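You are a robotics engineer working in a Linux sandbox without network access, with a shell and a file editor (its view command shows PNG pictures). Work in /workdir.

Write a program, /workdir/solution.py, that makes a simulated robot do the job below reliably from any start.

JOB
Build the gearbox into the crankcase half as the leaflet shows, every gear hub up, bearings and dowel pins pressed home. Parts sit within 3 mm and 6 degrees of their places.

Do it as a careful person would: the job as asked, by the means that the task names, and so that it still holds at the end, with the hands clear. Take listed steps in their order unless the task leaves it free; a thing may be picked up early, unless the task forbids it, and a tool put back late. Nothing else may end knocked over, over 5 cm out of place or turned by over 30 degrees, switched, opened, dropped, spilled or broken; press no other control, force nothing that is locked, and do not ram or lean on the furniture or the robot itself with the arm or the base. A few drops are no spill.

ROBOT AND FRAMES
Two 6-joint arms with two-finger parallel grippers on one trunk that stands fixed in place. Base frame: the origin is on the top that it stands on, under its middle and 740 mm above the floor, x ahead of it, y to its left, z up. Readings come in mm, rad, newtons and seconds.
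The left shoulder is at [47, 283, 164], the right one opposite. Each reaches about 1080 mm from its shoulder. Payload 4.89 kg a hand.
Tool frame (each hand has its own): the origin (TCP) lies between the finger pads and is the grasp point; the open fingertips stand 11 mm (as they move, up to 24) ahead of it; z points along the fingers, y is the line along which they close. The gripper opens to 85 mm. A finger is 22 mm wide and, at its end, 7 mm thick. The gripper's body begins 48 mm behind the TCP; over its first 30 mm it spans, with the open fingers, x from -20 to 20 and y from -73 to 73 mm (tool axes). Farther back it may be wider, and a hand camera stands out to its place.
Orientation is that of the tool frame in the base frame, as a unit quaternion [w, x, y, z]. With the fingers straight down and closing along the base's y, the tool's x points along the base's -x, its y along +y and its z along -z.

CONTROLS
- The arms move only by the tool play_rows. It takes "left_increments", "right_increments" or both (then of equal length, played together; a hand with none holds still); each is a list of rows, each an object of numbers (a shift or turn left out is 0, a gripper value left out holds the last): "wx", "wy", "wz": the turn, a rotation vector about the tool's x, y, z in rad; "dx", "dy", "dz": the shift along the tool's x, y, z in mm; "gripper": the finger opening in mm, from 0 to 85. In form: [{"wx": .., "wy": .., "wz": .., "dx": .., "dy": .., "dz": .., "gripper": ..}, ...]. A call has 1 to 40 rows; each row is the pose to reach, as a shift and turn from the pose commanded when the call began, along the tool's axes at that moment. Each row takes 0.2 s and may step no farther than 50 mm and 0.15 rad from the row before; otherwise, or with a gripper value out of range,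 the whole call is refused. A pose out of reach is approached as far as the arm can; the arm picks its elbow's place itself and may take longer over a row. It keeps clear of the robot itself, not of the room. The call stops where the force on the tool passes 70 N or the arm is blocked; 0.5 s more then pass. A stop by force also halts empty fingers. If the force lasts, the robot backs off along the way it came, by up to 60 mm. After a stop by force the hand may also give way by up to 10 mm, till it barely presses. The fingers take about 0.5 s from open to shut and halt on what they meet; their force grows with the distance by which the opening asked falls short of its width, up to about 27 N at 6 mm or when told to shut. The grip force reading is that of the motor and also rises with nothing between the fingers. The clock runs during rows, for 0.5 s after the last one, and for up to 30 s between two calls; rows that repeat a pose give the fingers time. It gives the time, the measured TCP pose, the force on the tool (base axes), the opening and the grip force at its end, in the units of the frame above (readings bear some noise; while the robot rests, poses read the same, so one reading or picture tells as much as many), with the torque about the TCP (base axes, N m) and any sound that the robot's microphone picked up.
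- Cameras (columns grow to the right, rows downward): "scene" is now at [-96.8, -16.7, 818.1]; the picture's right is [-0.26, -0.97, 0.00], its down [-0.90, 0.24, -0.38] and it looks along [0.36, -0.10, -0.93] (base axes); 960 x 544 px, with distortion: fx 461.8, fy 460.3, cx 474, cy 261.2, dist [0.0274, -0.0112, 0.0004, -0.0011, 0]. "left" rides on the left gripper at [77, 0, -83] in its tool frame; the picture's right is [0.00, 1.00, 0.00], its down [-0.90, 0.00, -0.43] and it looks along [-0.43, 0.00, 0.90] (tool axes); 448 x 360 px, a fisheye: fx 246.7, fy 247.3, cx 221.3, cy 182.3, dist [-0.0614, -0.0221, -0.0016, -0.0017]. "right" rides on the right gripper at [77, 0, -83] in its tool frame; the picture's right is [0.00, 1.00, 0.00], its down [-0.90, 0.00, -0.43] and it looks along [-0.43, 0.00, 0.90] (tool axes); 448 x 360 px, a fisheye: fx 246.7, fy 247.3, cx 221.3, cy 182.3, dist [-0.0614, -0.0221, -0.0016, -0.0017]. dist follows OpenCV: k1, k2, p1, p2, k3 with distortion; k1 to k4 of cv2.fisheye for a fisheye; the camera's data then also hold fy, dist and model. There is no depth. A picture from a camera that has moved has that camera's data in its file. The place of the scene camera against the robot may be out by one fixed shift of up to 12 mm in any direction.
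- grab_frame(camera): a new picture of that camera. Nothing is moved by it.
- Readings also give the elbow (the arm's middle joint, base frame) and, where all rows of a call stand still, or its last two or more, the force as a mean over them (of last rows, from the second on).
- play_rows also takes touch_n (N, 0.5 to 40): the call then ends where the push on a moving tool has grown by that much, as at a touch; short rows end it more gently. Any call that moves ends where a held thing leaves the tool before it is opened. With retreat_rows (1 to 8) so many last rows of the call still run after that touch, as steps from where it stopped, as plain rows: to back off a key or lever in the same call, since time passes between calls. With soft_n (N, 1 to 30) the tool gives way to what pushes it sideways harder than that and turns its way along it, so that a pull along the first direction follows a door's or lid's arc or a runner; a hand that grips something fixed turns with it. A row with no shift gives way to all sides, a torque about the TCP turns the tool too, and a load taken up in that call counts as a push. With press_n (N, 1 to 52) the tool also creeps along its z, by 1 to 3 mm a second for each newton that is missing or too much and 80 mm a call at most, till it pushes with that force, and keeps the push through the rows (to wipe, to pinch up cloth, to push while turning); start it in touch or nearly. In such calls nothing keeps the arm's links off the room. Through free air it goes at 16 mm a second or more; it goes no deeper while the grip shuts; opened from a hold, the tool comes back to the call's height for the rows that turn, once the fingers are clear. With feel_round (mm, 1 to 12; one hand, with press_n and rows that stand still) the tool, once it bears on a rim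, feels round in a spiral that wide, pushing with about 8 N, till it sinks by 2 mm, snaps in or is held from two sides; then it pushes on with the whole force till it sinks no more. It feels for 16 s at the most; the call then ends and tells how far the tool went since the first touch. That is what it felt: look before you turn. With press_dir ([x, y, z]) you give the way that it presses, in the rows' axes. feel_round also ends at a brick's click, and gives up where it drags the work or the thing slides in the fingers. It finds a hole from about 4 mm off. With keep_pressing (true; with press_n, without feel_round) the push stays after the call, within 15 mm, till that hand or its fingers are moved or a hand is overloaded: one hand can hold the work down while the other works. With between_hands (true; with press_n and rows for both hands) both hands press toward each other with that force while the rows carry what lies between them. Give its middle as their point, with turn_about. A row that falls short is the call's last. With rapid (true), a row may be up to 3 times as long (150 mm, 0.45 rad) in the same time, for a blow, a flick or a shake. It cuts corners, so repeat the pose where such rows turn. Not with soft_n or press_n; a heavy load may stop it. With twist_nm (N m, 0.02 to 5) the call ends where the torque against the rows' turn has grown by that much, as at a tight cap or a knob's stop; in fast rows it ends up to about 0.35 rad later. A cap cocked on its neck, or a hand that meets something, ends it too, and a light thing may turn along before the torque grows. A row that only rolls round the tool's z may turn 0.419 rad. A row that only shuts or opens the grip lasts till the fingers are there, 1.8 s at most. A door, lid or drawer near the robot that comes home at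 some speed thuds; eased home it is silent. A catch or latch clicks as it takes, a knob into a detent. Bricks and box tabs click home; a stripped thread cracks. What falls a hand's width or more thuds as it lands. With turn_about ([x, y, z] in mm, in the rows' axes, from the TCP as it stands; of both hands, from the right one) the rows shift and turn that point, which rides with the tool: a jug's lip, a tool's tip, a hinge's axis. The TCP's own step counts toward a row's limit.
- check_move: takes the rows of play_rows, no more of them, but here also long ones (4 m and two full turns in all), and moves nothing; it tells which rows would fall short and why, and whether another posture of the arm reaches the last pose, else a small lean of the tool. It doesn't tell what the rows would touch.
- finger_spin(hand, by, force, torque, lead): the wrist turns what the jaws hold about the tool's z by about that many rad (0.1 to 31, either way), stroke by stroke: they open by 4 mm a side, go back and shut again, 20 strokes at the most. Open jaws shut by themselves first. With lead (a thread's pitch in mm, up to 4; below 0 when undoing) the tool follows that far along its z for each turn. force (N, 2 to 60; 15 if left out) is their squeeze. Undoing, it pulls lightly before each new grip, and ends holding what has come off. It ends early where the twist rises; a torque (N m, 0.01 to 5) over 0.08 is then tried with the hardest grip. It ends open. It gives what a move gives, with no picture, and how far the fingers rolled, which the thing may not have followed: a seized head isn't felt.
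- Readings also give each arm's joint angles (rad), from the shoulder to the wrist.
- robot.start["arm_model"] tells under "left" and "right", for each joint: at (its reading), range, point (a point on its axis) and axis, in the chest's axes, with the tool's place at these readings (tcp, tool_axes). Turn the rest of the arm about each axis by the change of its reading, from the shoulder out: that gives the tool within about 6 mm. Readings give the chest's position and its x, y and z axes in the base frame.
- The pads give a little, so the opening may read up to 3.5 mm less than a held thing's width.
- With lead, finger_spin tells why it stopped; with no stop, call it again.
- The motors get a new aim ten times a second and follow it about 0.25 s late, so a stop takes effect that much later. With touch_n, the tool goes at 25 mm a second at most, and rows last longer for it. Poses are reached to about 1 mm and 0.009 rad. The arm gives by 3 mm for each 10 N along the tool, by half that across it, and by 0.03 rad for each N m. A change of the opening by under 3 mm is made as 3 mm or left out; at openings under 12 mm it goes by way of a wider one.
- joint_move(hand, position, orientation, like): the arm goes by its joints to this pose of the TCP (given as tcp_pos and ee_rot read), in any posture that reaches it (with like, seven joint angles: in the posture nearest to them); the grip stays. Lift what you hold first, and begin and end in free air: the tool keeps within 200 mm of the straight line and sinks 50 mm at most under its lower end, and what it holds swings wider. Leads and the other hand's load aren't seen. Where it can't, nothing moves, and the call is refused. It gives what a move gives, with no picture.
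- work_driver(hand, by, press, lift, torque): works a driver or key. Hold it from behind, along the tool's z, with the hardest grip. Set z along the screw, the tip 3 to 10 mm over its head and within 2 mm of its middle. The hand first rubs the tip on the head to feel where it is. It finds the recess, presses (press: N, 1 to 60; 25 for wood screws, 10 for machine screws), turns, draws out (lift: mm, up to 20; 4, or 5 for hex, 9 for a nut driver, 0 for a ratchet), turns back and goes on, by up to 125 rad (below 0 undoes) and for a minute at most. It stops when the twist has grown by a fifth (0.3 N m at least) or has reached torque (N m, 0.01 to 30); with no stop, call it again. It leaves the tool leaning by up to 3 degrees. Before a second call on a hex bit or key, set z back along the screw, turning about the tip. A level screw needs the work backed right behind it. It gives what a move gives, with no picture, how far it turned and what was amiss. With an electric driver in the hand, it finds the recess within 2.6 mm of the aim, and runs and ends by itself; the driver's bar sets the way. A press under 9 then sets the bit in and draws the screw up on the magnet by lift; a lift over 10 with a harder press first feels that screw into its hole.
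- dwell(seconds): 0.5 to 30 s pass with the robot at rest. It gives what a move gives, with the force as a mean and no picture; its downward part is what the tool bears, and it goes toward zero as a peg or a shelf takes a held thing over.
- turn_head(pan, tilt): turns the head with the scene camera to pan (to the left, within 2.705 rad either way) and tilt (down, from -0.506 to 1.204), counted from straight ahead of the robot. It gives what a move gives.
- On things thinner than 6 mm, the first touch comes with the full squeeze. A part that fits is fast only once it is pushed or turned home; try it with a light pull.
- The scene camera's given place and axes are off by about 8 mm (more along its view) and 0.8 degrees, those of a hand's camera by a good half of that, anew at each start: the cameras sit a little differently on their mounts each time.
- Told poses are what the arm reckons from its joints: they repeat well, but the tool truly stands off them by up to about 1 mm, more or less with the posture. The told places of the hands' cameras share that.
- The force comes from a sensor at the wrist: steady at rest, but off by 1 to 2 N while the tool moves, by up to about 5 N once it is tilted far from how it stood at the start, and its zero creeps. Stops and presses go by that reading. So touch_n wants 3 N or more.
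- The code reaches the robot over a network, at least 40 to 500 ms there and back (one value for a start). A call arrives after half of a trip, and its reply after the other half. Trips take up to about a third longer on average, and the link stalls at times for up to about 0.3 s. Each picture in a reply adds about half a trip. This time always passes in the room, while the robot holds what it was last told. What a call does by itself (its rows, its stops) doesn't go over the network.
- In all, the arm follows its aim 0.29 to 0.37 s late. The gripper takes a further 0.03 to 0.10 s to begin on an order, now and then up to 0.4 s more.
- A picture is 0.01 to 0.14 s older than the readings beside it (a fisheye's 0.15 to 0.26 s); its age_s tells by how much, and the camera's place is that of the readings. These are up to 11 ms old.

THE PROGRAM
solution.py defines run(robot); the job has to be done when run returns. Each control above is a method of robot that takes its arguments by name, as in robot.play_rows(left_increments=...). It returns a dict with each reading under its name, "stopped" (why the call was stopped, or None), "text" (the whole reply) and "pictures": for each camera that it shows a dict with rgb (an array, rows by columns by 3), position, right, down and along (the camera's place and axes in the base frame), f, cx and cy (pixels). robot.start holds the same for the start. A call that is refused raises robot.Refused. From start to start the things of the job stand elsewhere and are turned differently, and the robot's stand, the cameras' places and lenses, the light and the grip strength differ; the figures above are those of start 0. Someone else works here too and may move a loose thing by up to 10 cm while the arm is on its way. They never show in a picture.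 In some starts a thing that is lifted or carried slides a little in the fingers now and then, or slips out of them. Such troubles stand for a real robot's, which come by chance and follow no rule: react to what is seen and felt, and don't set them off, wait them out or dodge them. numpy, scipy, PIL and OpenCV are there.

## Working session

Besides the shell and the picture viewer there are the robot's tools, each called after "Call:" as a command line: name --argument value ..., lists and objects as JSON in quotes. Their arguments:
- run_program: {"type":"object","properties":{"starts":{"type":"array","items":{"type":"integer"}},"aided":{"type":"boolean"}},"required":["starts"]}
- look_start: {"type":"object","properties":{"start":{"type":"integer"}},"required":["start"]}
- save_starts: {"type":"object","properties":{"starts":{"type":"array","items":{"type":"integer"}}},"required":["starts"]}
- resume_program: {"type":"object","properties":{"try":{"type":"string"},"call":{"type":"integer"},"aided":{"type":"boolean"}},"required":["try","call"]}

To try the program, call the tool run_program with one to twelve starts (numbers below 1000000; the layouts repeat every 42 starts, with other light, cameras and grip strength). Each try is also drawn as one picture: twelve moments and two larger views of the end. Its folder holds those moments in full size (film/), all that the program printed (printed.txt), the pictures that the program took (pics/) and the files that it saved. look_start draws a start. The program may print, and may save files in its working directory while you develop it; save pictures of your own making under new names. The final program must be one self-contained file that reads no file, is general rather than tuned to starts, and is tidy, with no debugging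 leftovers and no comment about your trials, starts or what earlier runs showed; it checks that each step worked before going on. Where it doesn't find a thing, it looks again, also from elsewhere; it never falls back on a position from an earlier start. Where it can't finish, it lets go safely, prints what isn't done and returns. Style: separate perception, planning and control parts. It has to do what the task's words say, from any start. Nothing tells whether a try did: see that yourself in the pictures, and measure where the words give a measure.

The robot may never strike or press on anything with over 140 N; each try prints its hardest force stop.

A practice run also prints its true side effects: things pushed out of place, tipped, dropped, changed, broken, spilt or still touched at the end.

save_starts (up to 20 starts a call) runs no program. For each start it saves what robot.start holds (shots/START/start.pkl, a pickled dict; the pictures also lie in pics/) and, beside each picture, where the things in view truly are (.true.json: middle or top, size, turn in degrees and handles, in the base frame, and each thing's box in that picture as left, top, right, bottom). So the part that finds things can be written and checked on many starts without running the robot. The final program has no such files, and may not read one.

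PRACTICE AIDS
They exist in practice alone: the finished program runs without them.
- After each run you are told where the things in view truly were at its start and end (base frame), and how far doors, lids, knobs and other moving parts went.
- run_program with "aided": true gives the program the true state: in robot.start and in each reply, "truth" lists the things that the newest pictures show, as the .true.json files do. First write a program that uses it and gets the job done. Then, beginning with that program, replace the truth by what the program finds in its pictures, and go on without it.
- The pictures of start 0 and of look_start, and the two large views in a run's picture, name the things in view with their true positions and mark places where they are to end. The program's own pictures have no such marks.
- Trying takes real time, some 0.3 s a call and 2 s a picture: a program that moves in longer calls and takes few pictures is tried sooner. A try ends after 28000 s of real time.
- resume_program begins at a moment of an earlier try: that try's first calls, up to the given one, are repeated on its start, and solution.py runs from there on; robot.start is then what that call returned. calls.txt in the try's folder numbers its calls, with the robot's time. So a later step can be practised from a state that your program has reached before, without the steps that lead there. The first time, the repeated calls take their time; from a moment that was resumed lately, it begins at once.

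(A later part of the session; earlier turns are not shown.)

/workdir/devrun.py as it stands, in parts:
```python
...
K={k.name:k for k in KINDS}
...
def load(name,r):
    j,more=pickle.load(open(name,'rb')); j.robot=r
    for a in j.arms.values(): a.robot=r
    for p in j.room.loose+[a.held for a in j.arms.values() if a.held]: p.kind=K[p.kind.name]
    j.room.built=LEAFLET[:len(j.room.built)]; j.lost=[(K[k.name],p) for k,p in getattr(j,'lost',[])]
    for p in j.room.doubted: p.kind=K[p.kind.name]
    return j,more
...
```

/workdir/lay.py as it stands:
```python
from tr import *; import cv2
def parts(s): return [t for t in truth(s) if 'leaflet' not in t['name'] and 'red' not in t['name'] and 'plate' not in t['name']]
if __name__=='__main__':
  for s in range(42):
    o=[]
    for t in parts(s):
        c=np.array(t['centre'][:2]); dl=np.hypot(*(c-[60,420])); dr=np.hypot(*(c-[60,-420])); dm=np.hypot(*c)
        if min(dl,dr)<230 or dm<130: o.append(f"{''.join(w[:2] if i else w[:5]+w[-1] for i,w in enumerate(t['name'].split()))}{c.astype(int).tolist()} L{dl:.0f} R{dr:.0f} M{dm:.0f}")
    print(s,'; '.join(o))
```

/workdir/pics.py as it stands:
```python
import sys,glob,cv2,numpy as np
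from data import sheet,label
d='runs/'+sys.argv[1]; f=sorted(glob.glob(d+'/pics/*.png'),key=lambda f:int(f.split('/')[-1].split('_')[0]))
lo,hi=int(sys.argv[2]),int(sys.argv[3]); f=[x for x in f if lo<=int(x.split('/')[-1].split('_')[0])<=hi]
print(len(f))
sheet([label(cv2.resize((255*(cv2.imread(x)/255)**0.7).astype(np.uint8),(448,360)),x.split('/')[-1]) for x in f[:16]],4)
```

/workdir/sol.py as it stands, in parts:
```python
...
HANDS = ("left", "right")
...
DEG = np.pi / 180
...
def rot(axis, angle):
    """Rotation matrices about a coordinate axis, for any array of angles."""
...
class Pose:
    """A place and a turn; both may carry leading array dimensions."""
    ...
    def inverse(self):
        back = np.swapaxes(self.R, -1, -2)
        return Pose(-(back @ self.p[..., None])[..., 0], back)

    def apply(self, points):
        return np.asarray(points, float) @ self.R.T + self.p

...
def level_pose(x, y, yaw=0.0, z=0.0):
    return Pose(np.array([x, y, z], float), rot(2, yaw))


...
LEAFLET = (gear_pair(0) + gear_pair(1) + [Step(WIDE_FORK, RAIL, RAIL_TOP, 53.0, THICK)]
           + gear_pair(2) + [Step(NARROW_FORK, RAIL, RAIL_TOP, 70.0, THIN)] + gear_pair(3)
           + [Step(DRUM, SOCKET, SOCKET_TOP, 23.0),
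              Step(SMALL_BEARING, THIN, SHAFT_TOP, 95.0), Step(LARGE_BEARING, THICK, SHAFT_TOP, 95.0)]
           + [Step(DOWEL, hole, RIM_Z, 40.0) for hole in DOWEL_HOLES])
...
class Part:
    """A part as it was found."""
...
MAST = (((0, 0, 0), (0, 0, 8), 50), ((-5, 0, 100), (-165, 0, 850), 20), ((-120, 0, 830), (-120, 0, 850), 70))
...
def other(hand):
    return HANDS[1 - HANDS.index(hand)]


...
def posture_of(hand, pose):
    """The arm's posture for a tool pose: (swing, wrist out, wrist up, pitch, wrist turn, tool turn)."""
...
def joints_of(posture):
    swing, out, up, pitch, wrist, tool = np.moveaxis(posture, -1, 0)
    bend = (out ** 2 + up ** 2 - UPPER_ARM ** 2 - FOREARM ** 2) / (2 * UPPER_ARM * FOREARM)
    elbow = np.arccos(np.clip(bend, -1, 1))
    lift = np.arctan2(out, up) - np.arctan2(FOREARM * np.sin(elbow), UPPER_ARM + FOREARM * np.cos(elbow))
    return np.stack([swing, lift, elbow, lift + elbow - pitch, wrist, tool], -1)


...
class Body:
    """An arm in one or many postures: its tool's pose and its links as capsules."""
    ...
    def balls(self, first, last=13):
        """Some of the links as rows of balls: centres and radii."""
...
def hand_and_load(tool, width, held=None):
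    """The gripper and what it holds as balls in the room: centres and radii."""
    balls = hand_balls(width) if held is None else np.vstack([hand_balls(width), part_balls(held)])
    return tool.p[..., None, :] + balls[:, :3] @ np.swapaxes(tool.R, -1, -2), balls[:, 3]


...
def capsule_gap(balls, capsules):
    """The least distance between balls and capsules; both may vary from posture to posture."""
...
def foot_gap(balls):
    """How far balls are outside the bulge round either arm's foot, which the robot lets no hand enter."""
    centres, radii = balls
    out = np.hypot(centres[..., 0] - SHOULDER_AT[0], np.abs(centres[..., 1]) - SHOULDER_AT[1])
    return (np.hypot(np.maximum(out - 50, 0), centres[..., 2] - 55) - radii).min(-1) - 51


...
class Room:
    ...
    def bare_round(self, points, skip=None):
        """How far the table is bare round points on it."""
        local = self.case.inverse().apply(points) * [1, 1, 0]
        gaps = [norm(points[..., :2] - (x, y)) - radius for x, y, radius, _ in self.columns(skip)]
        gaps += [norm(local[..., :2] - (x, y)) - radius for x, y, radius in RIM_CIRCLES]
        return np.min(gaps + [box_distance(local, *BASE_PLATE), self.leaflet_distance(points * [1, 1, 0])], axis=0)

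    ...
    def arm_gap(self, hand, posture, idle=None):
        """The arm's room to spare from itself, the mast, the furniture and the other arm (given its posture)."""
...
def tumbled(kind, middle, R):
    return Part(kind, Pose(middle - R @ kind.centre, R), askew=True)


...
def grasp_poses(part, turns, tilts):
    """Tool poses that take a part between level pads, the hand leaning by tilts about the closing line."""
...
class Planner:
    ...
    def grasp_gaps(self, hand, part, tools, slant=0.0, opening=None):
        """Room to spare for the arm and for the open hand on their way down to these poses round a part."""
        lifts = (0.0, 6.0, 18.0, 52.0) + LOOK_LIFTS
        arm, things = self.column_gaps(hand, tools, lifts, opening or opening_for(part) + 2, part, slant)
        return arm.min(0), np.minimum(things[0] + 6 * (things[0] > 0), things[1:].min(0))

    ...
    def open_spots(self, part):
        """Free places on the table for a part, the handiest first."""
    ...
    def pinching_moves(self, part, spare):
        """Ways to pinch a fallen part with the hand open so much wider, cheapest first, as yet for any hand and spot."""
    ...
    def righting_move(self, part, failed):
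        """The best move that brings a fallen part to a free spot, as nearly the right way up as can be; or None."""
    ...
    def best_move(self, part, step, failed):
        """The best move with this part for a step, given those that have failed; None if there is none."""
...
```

```bash
cd /workdir && cat > u1.py <<'E'
from devrun import *
j,more=load('runs/032_start125/lost_81.pkl',None)
room=j.room; print(room.case.p, room.case.yaw/DEG)
k=K['smallest black gear']
p=Part(k,level_pose(*(room.case.p[:2]+[-61,81])),0.7,1.0); room.loose.append(p)
print(room.case.inverse().apply(p.middle), room.bare_round(p.middle,p))
t=time.time(); m=j.planner.best_move(p,LEAFLET[0],[]); print(m and (m.hand,m.cost,m.fits,m.slant,m.grasp.R[2,2]),time.time()-t)
E
python u1.py; python pics.py 032_start125 82 100
```

```text
[204.1 -42.2   0. ] -0.1462546707465685
[-61.2  80.8   8.5] 19.206563710329334
None 5.6475958824157715
4
```

View /workdir/v/a.png

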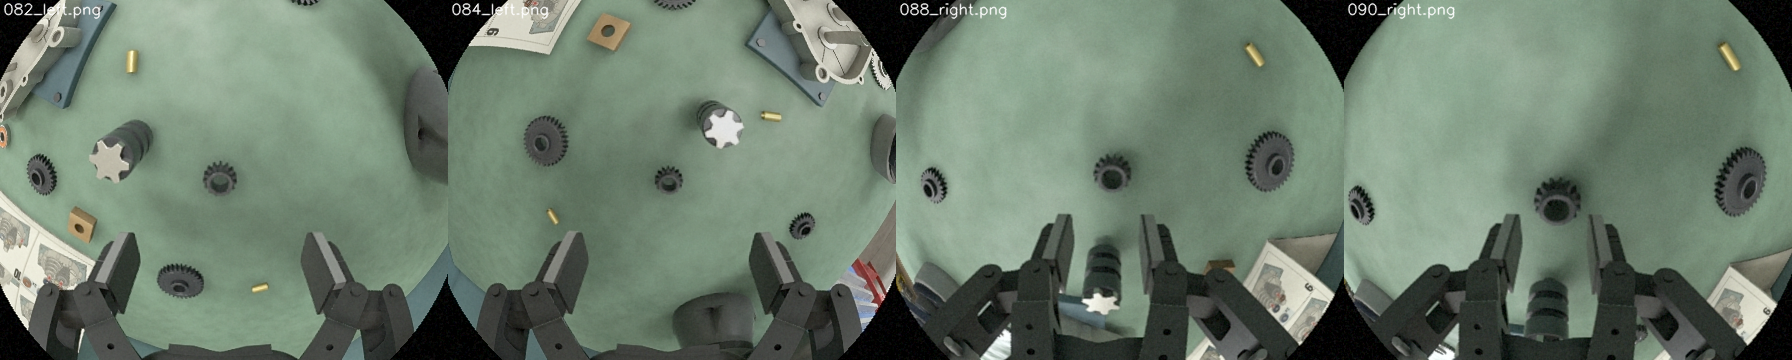

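```bash
cd /workdir && cat >> u1.py <<'E'
pl=j.planner
for hand in HANDS:
  for slant in SLANTS:
    turns,tilts=(a.ravel() for a in np.meshgrid(TURNS,np.arange(-60,61,10)*DEG))
    tools=grasp_poses(p,turns,tilts); arm,th=pl.grasp_gaps(hand,p,tools,slant)
    i=np.argsort(-np.minimum(arm,th))[:4]; print(hand,slant,[(round(turns[a]/DEG),round(tilts[a]/DEG),round(arm[a]),round(th[a],1)) for a in i], 'n ok',((arm>-8)&(th>0.5)).sum())
print(pl.open_spots(p))
print([(short(q.kind),(q.middle-room.case.p).round().tolist()) for q in room.loose])
E
python u1.py; ls runs/032_start125/pics | tail
```

```text
[204.1 -42.2   0. ] -0.1462546707465685
[-61.2  80.8   8.5] 19.206563710329334
None 5.678497552871704
left 0.0 [(30, 50, 34, np.float64(-5.9)), (210, -50, 2, np.float64(-6.1)), (160, -20, -7, np.float64(-6.9)), (340, 20, -7, np.float64(-6.9))] n ok 0
left 12.0 [(30, 50, 34, np.float64(-5.9)), (160, -20, -7, np.float64(-6.9)), (340, 20, -7, np.float64(-6.9)), (30, 40, 40, np.float64(-7.3))] n ok 0
left 24.0 [(160, -20, -7, np.float64(-6.9)), (340, 20, -7, np.float64(-6.9)), (200, -40, 26, np.float64(-7.3)), (20, 40, 33, np.float64(-7.3))] n ok 0
right 0.0 [(340, 0, 32, np.float64(0.5)), (160, 0, 38, np.float64(0.5)), (350, -20, 3, np.float64(-0.6)), (330, 10, 46, np.float64(-1.2))] n ok 0
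right 12.0 [(340, 0, 32, np.float64(0.5)), (160, 0, 38, np.float64(0.5)), (350, -20, -1, np.float64(-0.6)), (330, 10, 46, np.float64(-1.6))] n ok 0
right 24.0 [(340, 0, 32, np.float64(0.5)), (160, 0, 38, np.float64(0.5)), (130, 60, 5, np.float64(-2.0)), (130, 50, 10, np.float64(-2.0))] n ok 0
[array([324.7, 197.5,   0. ]), array([ 383.1, -462.7,    0. ]), array([ 343.6, -262.6,    0. ]), array([324.5, 117.5,   0. ]), array([144.6, 137.9,   0. ]), array([325. , 277.5,   0. ]), array([385.3, 397.3,   0. ]), array([264.9, 237.6,   0. ])]
[('wish', [42.0, -195.0, 8.0]), ('nash', [139.0, -130.0, 8.0]), ('labl', [158.0, 85.0, 8.0]), ('smbl', [-133.0, 235.0, 8.0]), ('smsi', [99.0, -313.0, 8.0]), ('XLbl', [206.0, 293.0, 8.0]), ('lasi', [-122.0, -52.0, 8.0]), ('dopi', [166.0, 384.0, 5.0]), ('XLsi', [225.0, -316.0, 8.0]), ('XSsi', [-65.0, -182.0, 8.0]), ('shdr', [60.0, 184.0, 35.0]), ('dopi', [4.0, 150.0, 5.0]), ('wobl', [189.0, 155.0, 7.0]), ('laba', [199.0, -79.0, 6.0]), ('smba', [145.0, -7.0, 5.0]), ('XSbl', [-61.0, 81.0, 8.0])]
109_left.json
109_left.png
111_left.json
111_left.png
113_left.json
113_left.png
117_scene.json
117_scene.png
118_scene.json
118_scene.png
```

```bash
cd /workdir && python pics.py 032_start125 105 118
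```

```text
6
```

View /workdir/v/a.png

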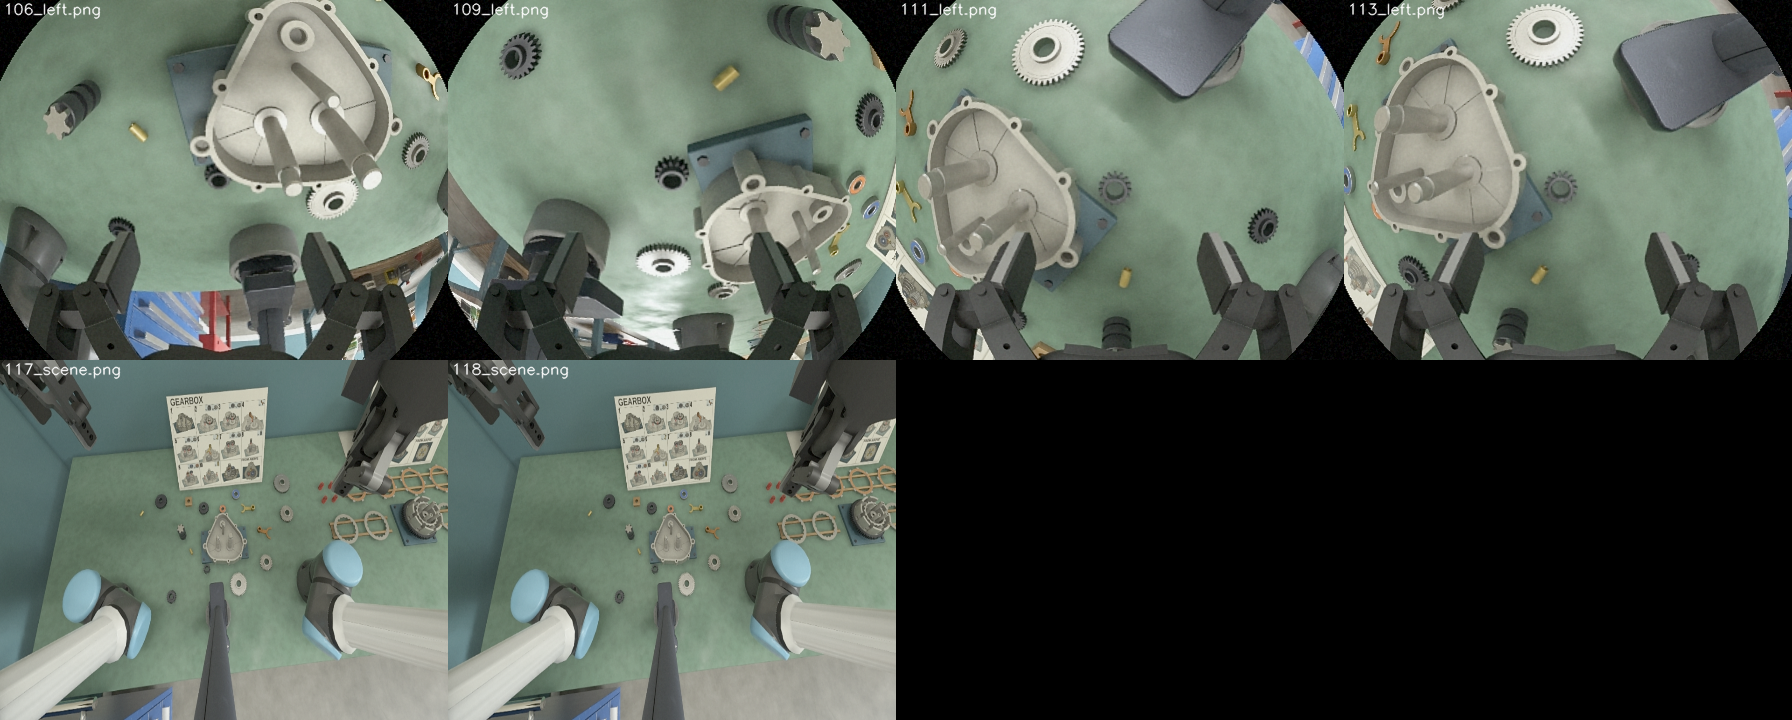

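```bash
cd /workdir && cat > u2.py <<'E'
from devrun import *
j,more=load('runs/032_start125/lost_81.pkl',None)
room=j.room; pl=j.planner
k=K['smallest black gear']
for tilt in (0,9):
  for az in (0,90,180,270)[:1+3*bool(tilt)]:
    p=tumbled(k,room.case.p+[-61,81,8.5+1.5*bool(tilt)],rot(2,az*DEG)@rot(1,tilt*DEG)); room.loose.append(p)
    t=time.time(); ms=pl.pinching_moves(p,14)+pl.pinching_moves(p,6); m=pl.righting_move(p,[]); print(tilt,az,len(ms),m and (m.hand,m.cost,m.widths,m.slant,m.grasp.R[2,2]),time.time()-t)
    room.loose.remove(p)
E
python u2.py
```

```text
0 0 159 ('right', np.float64(25.586217940897882), (22.0, 36.0), 0.0, np.float64(-0.9396926207859083)) 4.587002515792847
9 0 152 ('right', np.float64(26.246098886076844), (22.0, 36.0), 0.0, np.float64(-0.9323921309820546)) 4.295721530914307
9 90 257 ('right', np.float64(26.205482158368962), (22.0, 36.0), 0.0, np.float64(-0.9679660590751866)) 4.414654731750488
9 180 315 ('right', np.float64(25.552391196087868), (22.0, 36.0), 0.0, np.float64(-0.945931266300787)) 4.493614912033081
9 270 141 ('right', np.float64(27.563102815323045), (22.0, 36.0), 0.0, np.float64(-0.9548753143705969)) 4.2503883838653564
```

```bash
cd /workdir && cat > u3.py <<'E'
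from devrun import *
import glob
def pose_of(st,h):
    w,x,y,z=st[h+'_ee_rot']; return Pose(np.array(st[h+'_tcp_pos']),Rotation.from_quat([x,y,z,w]).as_matrix())
for d in sorted(sum((glob.glob(f'runs/{a}_start*') for a in sys.argv[1:]),[])):
    try: ev=pickle.load(open(d+'/events.pkl','rb')); j,_=load(d+'/job_0.pkl',None)
    except Exception as e: continue
    for n,h,txt,st in ev:
        if 'SHORT' not in txt: print(d[5:],n,h,txt[:80]); continue
        P={a:posture_of(a,pose_of(st,a)) for a in HANDS}; b=Body(h,P[h]); o=Body(other(h),P[other(h)])
        pairs=[]
        for i in range(1,13):
            for k in range(13): pairs.append((float(capsule_gap(b.balls(i,i+1),o.links[k:k+1])),f'{i}-o{k}'))
            for k in range(max(i-3,0)): pairs.append((float(capsule_gap(b.balls(i,i+1),b.links[k:k+1])),f'{i}-s{k}')) if i<10 or k<6 else 0
            pairs.append((float(capsule_gap(b.balls(i,i+1),MAST)),f'{i}-mast'))
        pairs.sort()
        print(d[5:],n,h,txt[8:75],st[h+'_tcp_pos'],'tilt',round(np.arccos(-b.tool.R[2,2])/DEG),'idle swing',round(P[other(h)][0],2),'armgap',round(float(j.room.arm_gap(h,P[h][None],P[other(h)])[0])),'foot',round(float(foot_gap(hand_and_load(b.tool,st[h+'_width'])))),[(round(g),n) for g,n in pairs[:4]])
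E
python u3.py 032 031
```

```text
031_start115 371 right  row 3 (row 3: the arm would meet the robot's body; short by 6.0 mm [264.8, 263.8, 59.9] tilt 41 idle swing 0.49 armgap 16 foot 25 [(30, '3-mast'), (42, '2-mast'), (54, '6-o0'), (55, '7-o0')]
031_start118 43 right  row 11 (row 11: the arm would meet the robot's body; short by 8.0  [-133.2, -122.8, 151.0] tilt 58 idle swing 0.4 armgap 13 foot 197 [(32, '10-s5'), (38, '10-s4'), (56, '11-s5'), (59, '8-s4')]
031_start118 474 right !!STOP stopped in row 6 (right hand): the arm was blocked (forearm on something 
032_start124 53 right  row 8 (row 8: the arm would meet the robot's body; short by 4.0 mm [155.2, 358.1, 35.2] tilt 30 idle swing 0.5 armgap 18 foot 4 [(43, '12-o0'), (47, '9-o0'), (52, '9-o1'), (59, '11-o0')]
032_start124 54 right  row 1 (row 1: the arm would meet the robot's body; short by 5.0 mm [155.2, 358.1, 35.3] tilt 30 idle swing 0.5 armgap 18 foot 4 [(43, '12-o0'), (47, '9-o0'), (52, '9-o1'), (59, '11-o0')]
032_start124 55 right  row 1 (row 1: the arm would meet the robot's body; short by 15.0 m [155.2, 358.1, 35.3] tilt 30 idle swing 0.5 armgap 18 foot 4 [(43, '12-o0'), (47, '9-o0'), (52, '9-o1'), (59, '11-o0')]
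032_start124 57 right  row 1 (row 1: the arm would meet the robot's body; short by 15.0 m [155.2, 358.1, 35.3] tilt 30 idle swing 0.5 armgap 18 foot 4 [(43, '12-o0'), (47, '9-o0'), (52, '9-o1'), (59, '11-o0')]
032_start124 59 right  row 1 (row 1: the arm would meet the robot's body; short by 15.0 m [155.2, 358.1, 35.3] tilt 30 idle swing 0.5 armgap 18 foot 4 [(43, '12-o0'), (47, '9-o0'), (52, '9-o1'), (59, '11-o0')]
032_start126 84 left  row 9 (row 9: joint 3 at its end (1 is at the shoulder); short by  [301.8, -222.7, 41.1] tilt 55 idle swing 1.0 armgap -80 foot 122 [(57, '8-s4'), (59, '2-mast'), (73, '3-mast'), (114, '10-s4')]
032_start126 85 left  row 3 (row 3: joint 3 at its end (1 is at the shoulder); short by  [300.4, -221.3, 59.9] tilt 54 idle swing 1.0 armgap -75 foot 124 [(57, '8-s4'), (60, '2-mast'), (75, '3-mast'), (113, '10-s4')]
032_start127 57 right  row 1 (row 1: the arm would meet the robot's body; short by 16.0 m [288.0, 492.8, 152.7] tilt 29 idle swing -0.0 armgap 14 foot 128 [(28, '3-mast'), (41, '2-mast'), (78, '6-o2'), (85, '9-o0')]
032_start127 66 right  row 9 (row 9: the arm would meet the robot's body; short by 7.0 mm [260.4, 477.6, 187.1] tilt 14 idle swing -0.0 armgap 18 foot 126 [(32, '3-mast'), (43, '2-mast'), (73, '8-o0'), (84, '8-o1')]
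032_start127 501 right  row 1 (row 1: the arm would meet the robot's body; short by 5.0 mm [293.5, 494.4, 142.5] tilt 29 idle swing 0.5 armgap 15 foot 122 [(29, '3-mast'), (41, '2-mast'), (89, '9-o0'), (90, '6-o0')]
032_start129 361 right  row 3 (row 3: the arm would meet the robot's body; short by 7.0 mm [221.1, 476.9, 54.4] tilt 10 idle swing -0.0 armgap 27 foot 30 [(41, '3-mast'), (44, '2-mast'), (60, '8-o0'), (62, '11-o0')]
032_start129 364 right  row 4 (row 4: the arm would meet the robot's body; short by 5.0 mm [225.0, 483.6, 102.2] tilt 10 idle swing -0.0 armgap 26 foot 45 [(40, '3-mast'), (44, '2-mast'), (57, '11-o0'), (60, '10-o0')]
```

```bash
cd /workdir && cat > u4.py <<'E'
from devrun import *
import glob
def pose_of(st,h):
    w,x,y,z=st[h+'_ee_rot']; return Pose(np.array(st[h+'_tcp_pos']),Rotation.from_quat([x,y,z,w]).as_matrix())
def desc(st,h):
    P={a:posture_of(a,pose_of(st,a)) for a in HANDS}; b=Body(h,P[h]); o=Body(other(h),P[other(h)])
    g=[float(capsule_gap(b.balls(i,i+1),MAST)) for i in (2,3,4)]
    return g,np.array(b.links[3][1]),joints_of(P[h]),float(capsule_gap(b.balls(5),o.links))
ok=[]
for d in sorted(sum((glob.glob(f'runs/{a}_start*') for a in sys.argv[1:]),[])):
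    try: ev=pickle.load(open(d+'/events.pkl','rb')); shots,_=pickle.load(open(d+'/shots.pkl','rb'))
    except Exception as e: continue
    for n,h,txt,st in ev:
        if 'robot' in txt:
            g,e,q,o=desc(st,h)
            if min(g)<50: print('FAIL',d[5:],n,h,np.round(g),e,np.round(q,2).tolist(),round(o))
    for s in shots:
        for h in HANDS:
            if h+'_ee_rot' in s['state']:
                g,e,q,o=desc(s['state'],h)
                if min(g)<44: ok.append((min(g),d[5:],s['call'],h,np.round(g),e,np.round(q,2).tolist(),round(o)))
for o in sorted(ok,key=lambda o:o[0])[:24]: print('ok',*o[1:])
print(len(ok))
E
python u4.py 032 031 024; sed -n '/\[35[5-9]\]/,/\[37[0-2]\]/p' runs/032_start129/log.txt | cut -c1-200 | head -30
```

```text
FAIL 031_start115 371 right [ 42.  30. 184.] [ 39.4 -25.9 379.6] [1.24, 1.04, 0.75, 1.2, 2.03, 2.3] 54
FAIL 032_start127 57 right [ 41.  28. 182.] [ 34.5 -30.1 386.6] [1.25, 1.02, 0.72, 2.17, 1.83, -2.55] 78
FAIL 032_start127 66 right [ 43.  32. 187.] [ 44.9 -21.1 371. ] [1.23, 1.06, 0.44, 1.72, 1.67, 0.4] 73
FAIL 032_start127 501 right [ 41.  29. 183.] [ 37.3 -26.9 381.3] [1.25, 1.03, 0.72, 2.19, 1.84, -2.61] 89
FAIL 032_start129 361 right [ 44.  41. 191.] [ 67.2   3.5 315.1] [1.2, 1.21, 0.43, 1.66, 1.4, 1.73] 60
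FAIL 032_start129 364 right [ 44.  40. 192.] [ 66.3   2.4 318.1] [1.2, 1.2, 0.33, 1.59, 1.41, -1.22] 57
ok 031_start112 373 right [173.  73.  17.] [-212.1 -199.2  445.8] [2.03, 0.85, 1.13, 1.11, 2.27, -0.51] 120
ok 032_start127 511 right [ 42.  30. 185.] [ 39.4 -26.  379.9] [1.24, 1.04, 0.48, 1.75, 1.7, 0.5] 63
ok 032_start128 455 right [ 46.  33. 187.] [ 36.9 -34.3 394.1] [1.24, 1.0, 0.79, 1.79, 1.57, -2.43] 32
ok 032_start128 453 right [ 48.  34. 188.] [ 34.6 -38.7 401.1] [1.24, 0.98, 0.72, 1.69, 1.57, -2.42] 33
ok 031_start115 375 right [ 56.  40. 191.] [ 28.9 -55.6 425.7] [1.24, 0.91, 0.95, 1.21, 2.03, 2.62] 51
ok 032_start129 356 right [ 46.  41. 193.] [ 66.3   0.4 323.6] [1.2, 1.19, 0.35, 1.56, 1.4, 1.72] 60
ok 032_start126 278 left [ 48.  42. 194.] [ 63.4   5.1 337.5] [1.2, 1.15, 0.4, 1.58, 1.4, -1.41] 59
ok 032_start126 280 left [ 49.  42. 194.] [ 64.6   4.3 335.4] [1.2, 1.16, 0.5, 1.68, 1.4, -1.42] 61
ok 032_start129 358 right [ 46.  43. 194.] [ 68.3   1.8 319.8] [1.2, 1.2, 0.44, 1.66, 1.4, 1.72] 60
9
      [355] r n24 [220.5, 473.6, 100.1] F [0.8, 0.8, -0.3] w 42.5 t 760.4  
      [356] pic right #56
      [357] r n5 [223.9, 473.7, 58.3] F [0.4, 1.2, 0.3] w 42.5 t 762.4  
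      [358] pic right #57
      [359] r n1 [225.3, 474.3, 59.4] F [0.6, 1.3, -0.3] w 42.5 t 763.6  
      [360] r n1 [225.2, 474.5, 59.3] F [0.7, 1.1, -0.3] w 42.5 t 764.5  
   found 0.74 [-0.1 -0.4  0. ] False grasp z 27.6 n 5
      [361] r n8t4 [221.1, 476.9, 54.4] F [0.7, 1.2, -0.1] w 42.5 t 765.8  !!SHORT row 3 (row 3: the arm would meet the robot's body; short by 7.0 mm and 0.0 rad) 
the right arm fell short; trying again
      [362] r n5 [220.7, 476.7, 99.0] F [0.7, 1.5, -0.4] w 42.5 t 767.6  
small ball bearing: right SHIFT cost 13.8 at [204.1 486.4   5. ] drop 0.0 tilt 10 cpu 6 t 767.6
      [363] r n28 [220.8, 472.7, 113.0] F [0.4, 1.1, 0.2] w 42.5 t 780.1  
      [364] r n6 [225.0, 483.6, 102.2] F [0.6, 0.8, 0.0] w 42.5 t 781.6  !!SHORT row 4 (row 4: the arm would meet the robot's body; short by 5.0 mm and 0.0 rad) 
      [365] r n3 [223.9, 478.9, 107.8] F [0.2, 1.3, -0.3] w 42.5 t 782.9  
      [366] l n6 [153.2, 216.7, 591.5] F [0.4, 0.1, 0.7] w 0.0 t 784.9  
      [367] l n6 [44.6, 196.5, 591.8] F [0.6, 0.9, 0.1] w 0.0 t 786.8  
      [368] r n22 [43.2, -197.0, 590.2] F [0.2, 1.0, -0.4] w 42.5 t 792.0  
      [369] l n6 [154.0, 216.1, 591.8] F [0.1, 0.5, 0.9] w 0.0 t 793.9  
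      [370] l n6 [239.6, 285.8, 591.9] F [0.6, 0.0, 0.8] w 0.0 t 795.8  
```

```bash
cd /workdir && sed -n '/\[46\]/,/\[72\]/p' runs/032_start124/log.txt | cut -c1-220 | head -50; sed -n '/\[78\]/,/\[92\]/p' runs/032_start126/log.txt | cut -c1-200 | head -30; cat t6.py
```

```text
      [46] r n5 [219.0, 370.4, 98.3] F [-0.4, 0.3, 0.5] w 34.8 t 119.8  
smallest black gear: right SHIFT slant cost 24.0 at [147.  362.5   8.5] drop 0.0 tilt 30 cpu 5 t 119.8
      [47] r n20 [173.5, 347.4, 104.1] F [0.1, -0.2, 0.4] w 34.8 t 129.4  
      [48] pic right #22
      [49] r n5 [173.7, 346.6, 60.6] F [-0.3, -0.1, 0.1] w 34.8 t 131.5  
      [50] pic right #23
      [51] r n1 [172.2, 347.6, 59.8] F [-0.1, 0.0, -0.1] w 34.8 t 132.9  
      [52] r n1 [173.3, 347.4, 60.8] F [-0.5, 0.0, -0.1] w 34.8 t 133.9  
   found 0.91 [0.9 0.1 0.5] False grasp z 28.4 n 16
      [53] r n8t4 [155.2, 358.1, 35.2] F [0.2, -0.2, -0.4] w 34.8 t 136.3  !!SHORT row 8 (row 8: the arm would meet the robot's body; short by 4.0 mm and 0.0 rad) 
the right arm fell short; trying again
      [54] r n6 [155.2, 358.1, 35.3] F [0.4, -0.1, -0.3] w 34.8 t 137.3  !!SHORT row 1 (row 1: the arm would meet the robot's body; short by 5.0 mm and 0.0 rad) 
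smallest black gear: left SHIFT slant cost 27.4 at [146.1 362.9   8.5] drop 0.0 tilt 40 cpu 5 t 137.3
      [55] r n20 [155.2, 358.1, 35.3] F [0.4, -0.1, -0.3] w 34.8 t 143.2  !!SHORT row 1 (row 1: the arm would meet the robot's body; short by 15.0 mm and 0.035 rad) 
      [56] r n1 [155.2, 358.1, 35.3] F [0.4, -0.2, -0.4] w 34.8 t 144.2  
      [57] r n20 [155.2, 358.1, 35.3] F [0.3, 0.0, -0.3] w 34.8 t 145.3  !!SHORT row 1 (row 1: the arm would meet the robot's body; short by 15.0 mm and 0.035 rad) 
      [58] r n1 [155.2, 358.1, 35.3] F [0.4, -0.3, -0.5] w 34.8 t 146.3  
      [59] r n20 [155.2, 358.1, 35.3] F [0.2, -0.2, -0.2] w 34.8 t 147.3  !!SHORT row 1 (row 1: the arm would meet the robot's body; short by 15.0 mm and 0.035 rad) 
      [60] r n1 [155.2, 358.1, 35.3] F [0.4, -0.2, -0.2] w 34.8 t 148.3  
      [61] r n20 [154.8, -217.8, 590.6] F [0.2, 0.1, 0.1] w 34.8 t 153.1  
      [62] l n21 [177.5, 329.8, 162.1] F [-0.3, 0.5, 1.5] w 34.8 t 158.1  
      [63] l n4 [176.7, 345.6, 102.8] F [-0.6, 0.2, 2.1] w 34.8 t 159.7  
      [64] pic left #24
      [65] l n5 [178.9, 345.6, 60.0] F [0.1, 0.7, 1.2] w 34.8 t 161.9  
      [66] pic left #25
      [67] l n1 [182.0, 342.3, 58.9] F [-0.1, 0.6, 1.2] w 34.8 t 163.3  
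      [68] l n1 [181.9, 343.6, 60.1] F [0.2, 0.1, 1.7] w 34.8 t 164.3  
   found 0.65 [-4.7  2.5  0.5] False grasp z 27.5 n 16
      [69] l n8t4 [160.8, 355.0, 31.6] F [0.5, 0.1, 1.8] w 34.8 t 166.7  
      [70] l n3t3 [161.0, 355.2, 27.5] F [0.7, 0.3, 1.4] w 34.8 t 168.1  
      [71] l n2 [161.0, 355.3, 27.6] F [0.7, 0.2, 2.0] w 24.3 t 169.4  
      [72] l n4 [181.9, 343.3, 59.2] F [0.3, 0.8, 0.7] w 24.3 t 171.0  
      [78] l n7 [265.3, -79.8, 152.8] F [-0.6, 0.4, -0.6] w 25.2 t 248.2  
      [79] l n16 [297.9, -200.2, 56.4] F [-2.3, 2.1, -0.8] w 25.2 t 252.6  
      [80] l n6t4 [297.9, -200.0, 29.0] F [-2.5, 2.5, -0.7] w 25.2 t 254.4  
      [81] l n11t3 [298.0, -199.7, 24.2] F [-2.2, 2.4, 0.4] w 25.2 t 256.7 TOUCH 
      [82] l n1 [298.0, -199.7, 24.2] F [-2.2, 2.4, 0.1] w 25.2 t 257.6  
      [83] l n2 [298.0, -199.7, 24.2] F [-2.4, 2.5, -0.2] w 39.4 t 258.8  
      [84] l n12 [301.8, -222.7, 41.1] F [-2.9, 2.9, -1.0] w 39.4 t 261.3  !!SHORT row 9 (row 9: joint 3 at its end (1 is at the shoulder); short by 5.0 mm and 0.0 rad) 
      [85] l n5 [300.4, -221.3, 59.9] F [-2.3, 2.8, -1.6] w 39.4 t 262.6  !!SHORT row 3 (row 3: joint 3 at its end (1 is at the shoulder); short by 19.0 mm and 0.0 rad) 
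dumped lost_85.pkl after call 85 t 262.6 cpu 120
      [86] l n21 [306.5, -183.2, 122.3] F [-0.1, 0.1, 0.1] w 85.3 t 267.9  
      [87] pic left #29
      [88] l n14 [300.5, -151.0, 162.8] F [-0.3, 0.4, -0.1] w 85.3 t 271.5  
      [89] pic left #30
      [90] l n14 [283.1, -179.0, 122.2] F [-0.3, 0.3, 0.7] w 85.3 t 275.1  
      [91] pic left #31
      [92] l n14 [289.3, -210.7, 162.2] F [-0.3, 0.4, -0.2] w 85.3 t 278.8  
from devrun import *; from tr import *; import time,sys
from lay import parts
C=pickle.load(open('cases.pkl','rb'))
def room_of(s):
    r=Room(level_pose(*C[s][0][:2])); r.loose=[part_of(t) for t in parts(s)]+[Part(BLOCK,r.case@level_pose(195,165))]
    for t in truth(s):
        if 'gearbox leaf' in t['name']: r.leaflet_from_case=r.case.inverse()@level_pose(*t['centre'][:2],(t['yaw']+90)*DEG)@level_pose(-96,0); r.leaflet_half=220
    return r
if __name__=='__main__':
  for s in map(int,sys.argv[1:]):
    r=room_of(s); P=Planner(r); o=[]; t=time.time()
    P.hands=[h for h in HANDS if len(P.views_round(h,r.case.apply(CASE_MIDDLE),5))>=3]
    for st in LEAFLET:
        ps=[p for p in r.loose if p.kind is st.kind]
        if not ps: o.append('?'); r.built.append(st); continue
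        p,m=min(((p,P.best_move(p,st,[])) for p in ps),key=lambda c:c[1].cost if c[1] else 1e9)
        if m is None: o.append('[NONE '+short(st.kind)+']')
        else:
            o.append(f"{m.hand[0]}{m.cost:.0f}" if m.fits else f"[{short(st.kind)} {m.hand[0]}{m.cost:.0f}{'s'*(m.slant>0)}{'U'*bool(p.lying and m.goal.R[2,2]>.9)}]")
            if m.fits and m.goal.p[2]>st.seat+(11 if st.seat<27 and st.kind.family=='gear' else 0): o[-1]+=f"+{m.goal.p[2]-st.seat:.0f}"
            if m.fits:
                tool=m.goal@m.held.pose.inverse(); w=2*st.kind.bore+(6 if st.pressed else 4) if st.kind.bore else 0.
                pr=P.presses(st,w,m.hand,tool)
                if not pr: o[-1]+='(NOPRESS)'
                elif st.kind is not DOWEL and (pr[0][0]!=m.hand or norm(to_rotvec(tool.R.T@pr[0][1].R))>0.05): o[-1]+='(~)'
        r.loose.remove(p); r.built.append(st)
    print(s,C[s][0][:2].round(),''.join(h[0] for h in P.hands),' '.join(o),round(time.time()-t),flush=True)
```

```bash
cd /workdir && grep -n -B45 -A12 "does not go into" runs/032_start129/log.txt | cut -c1-150 | sed -n 1,70p
```

```text
544-      [447] r n18 [43.3, -197.1, 591.1] F [0.3, 0.6, -0.4] w 85.2 t 981.8  
545-      [448] l n13 [197.8, 141.0, 100.5] F [0.3, 0.8, 0.9] w 49.9 t 985.2  
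546-      [449] pic left #72
547-      [450] l n5 [198.9, 138.9, 57.0] F [0.7, 0.7, 0.8] w 49.9 t 987.1  
548-      [451] pic left #73
549-      [452] l n1 [198.2, 139.8, 57.0] F [0.5, 0.9, 0.9] w 49.9 t 988.2  
550-   found 0.79 [0.7 1.4 0. ] False grasp z 25.2 n 4
551-      [453] l n6t4 [198.2, 139.9, 29.5] F [0.6, 1.1, 0.6] w 49.9 t 990.1  
552-      [454] l n3t3 [198.2, 140.0, 25.3] F [0.2, 1.3, 0.7] w 49.9 t 991.4  
553-      [455] l n2 [198.2, 140.0, 25.3] F [0.0, 1.2, 1.1] w 39.7 t 992.7  
554-      [456] l n4 [198.2, 140.2, 56.9] F [-0.1, 0.4, -0.7] w 39.7 t 994.2  
555-      [457] l n19 [304.2, 180.1, 145.8] F [0.0, 0.8, -0.4] w 39.7 t 999.5  
556-      [458] l n10t10 [304.2, 180.4, 132.9] F [0.0, 2.1, -0.9] w 39.7 t 1002.0 TOUCH 
557-      [459] l n2 [304.1, 180.0, 133.1] F [-1.4, 2.6, 5.3] w 39.7 t 1003.1  
558-      [460] l n1 [304.1, 180.0, 133.0] F [-1.5, 2.6, 5.2] w 39.7 t 1004.0  
559-      [461] l n2t10 [304.1, 180.3, 129.7] F [-1.4, 2.5, 5.7] w 39.7 t 1005.1  
560-      [462] l n1 [304.1, 180.3, 129.6] F [-2.1, 2.9, 9.2] w 39.7 t 1006.0  
561-      [463] l n1 [304.1, 180.3, 129.6] F [-1.9, 2.6, 8.8] w 39.7 t 1007.0  
562-      [464] l n1t10 [304.0, 180.4, 129.5] F [2.8, 0.2, 5.2] w 39.7 t 1007.9  
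563-      [465] l n1 [304.0, 180.4, 129.5] F [2.9, 0.4, 5.1] w 39.7 t 1008.8  
564-      [466] l n1 [304.1, 180.4, 129.5] F [-2.0, 2.7, 9.2] w 39.7 t 1009.7  
565-      [467] l n1t10 [304.1, 180.4, 129.4] F [-1.1, 2.6, 6.4] w 39.7 t 1010.6  
566-      [468] l n1 [304.1, 180.4, 129.4] F [-1.1, 2.5, 6.2] w 39.7 t 1011.5  
567-      [469] l n7t4 [304.2, 180.4, 129.4] F [-3.3, 0.6, 1.1] w 39.7 t 1012.6 TOUCH 
568-      [470] l n7t4 [304.2, 180.4, 129.4] F [-0.2, 1.5, 0.5] w 39.7 t 1013.6 TOUCH 
569-      [471] l n7t4 [304.2, 180.7, 131.5] F [0.7, 1.1, -0.7] w 39.7 t 1014.6 TOUCH 
570-      [472] l n7t4 [304.0, 180.2, 132.3] F [4.0, 2.7, -0.5] w 39.7 t 1015.9 TOUCH 
571-      [473] l n7t4 [303.9, 179.7, 132.5] F [4.3, 2.7, -0.2] w 39.7 t 1017.3 TOUCH 
572-      [474] l n7t4 [304.1, 179.5, 132.5] F [0.9, 1.8, 0.6] w 39.7 t 1018.7 TOUCH 
573-      [475] l n7t4 [304.0, 180.2, 129.9] F [0.2, 1.6, 0.6] w 39.7 t 1020.7 TOUCH 
574-      [476] l n2t15 [304.0, 180.2, 129.8] F [-1.5, 2.0, 5.9] w 39.7 t 1021.8  
575-      [477] l n2 [304.1, 180.3, 129.6] F [-3.6, 3.0, 13.7] w 39.7 t 1022.9  
576-      [478] l n1 [304.0, 180.3, 129.6] F [-0.1, 3.8, 10.6] w 39.7 t 1023.8  
577-      [479] l n2t15 [303.9, 180.3, 129.5] F [1.8, 3.4, 5.1] w 39.7 t 1024.9  
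578-      [480] l n2 [303.9, 180.3, 129.5] F [0.3, 3.7, 10.7] w 39.7 t 1026.0  
579-      [481] l n1 [304.0, 180.4, 129.4] F [0.5, 1.1, 12.8] w 39.7 t 1026.9  
580-      [482] l n2t15 [304.2, 180.6, 129.3] F [2.5, -0.2, 4.5] w 39.7 t 1028.0  
581-      [483] l n2 [304.2, 180.6, 129.3] F [1.2, 0.5, 9.9] w 39.7 t 1029.2  
582-      [484] l n7t4 [304.2, 180.6, 129.3] F [0.0, 1.4, -0.1] w 39.7 t 1030.2 TOUCH 
583-      [485] l n7t4 [304.1, 180.7, 129.8] F [0.2, -1.7, 1.2] w 39.7 t 1031.3 TOUCH 
584-      [486] l n7t4 [303.9, 180.7, 131.0] F [-0.2, 1.3, -0.4] w 39.7 t 1032.3 TOUCH 
585-      [487] l n7t4 [304.0, 180.6, 132.2] F [0.1, 0.3, -1.1] w 39.7 t 1033.4 TOUCH 
586-      [488] l n7t4 [303.9, 180.4, 133.0] F [2.7, 1.8, 0.4] w 39.7 t 1034.9 TOUCH 
587-      [489] l n7t4 [303.8, 180.3, 132.4] F [1.1, 1.5, -0.4] w 39.1 t 1036.7 TOUCH 
588-      [490] l n7t4 [303.7, 180.5, 132.1] F [1.4, 0.9, -0.7] w 39.1 t 1038.2 TOUCH 
589:the large ball bearing does not go into its place; trying again
590-      [491] l n3 [303.2, 181.3, 144.7] F [0.3, 0.8, -0.6] w 39.1 t 1039.5  
591-      [492] l n8 [182.9, 68.2, 58.6] F [0.6, 1.5, -0.3] w 39.1 t 1042.3  
592-      [493] l n6t4 [182.5, 67.9, 31.3] F [0.5, 1.3, 0.0] w 39.1 t 1044.2  
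593-      [494] l n8t3 [182.5, 68.2, 27.6] F [0.8, 1.1, 0.6] w 39.1 t 1046.1 TOUCH 
594-      [495] l n1 [182.5, 68.2, 27.6] F [0.6, 1.0, 0.3] w 39.1 t 1047.0  
595-      [496] l n2 [182.4, 68.2, 27.5] F [0.7, 0.8, 0.4] w 49.6 t 1048.3  
596-      [497] l n6 [182.5, 68.0, 96.3] F [-0.2, 0.5, 0.0] w 49.6 t 1050.2  
597-large ball bearing: left fit cost 0.0 at [183.7  68.2   6. ] drop 0.0 tilt 0 cpu 1 t 1050.2
598-      [498] l n3 [182.6, 68.2, 100.3] F [0.3, 0.7, -0.6] w 49.6 t 1053.1  
599-      [499] pic left #74
600-      [500] l n5 [181.3, 66.7, 57.0] F [0.3, 1.1, 0.4] w 49.3 t 1055.0  
601-      [501] pic left #75
```

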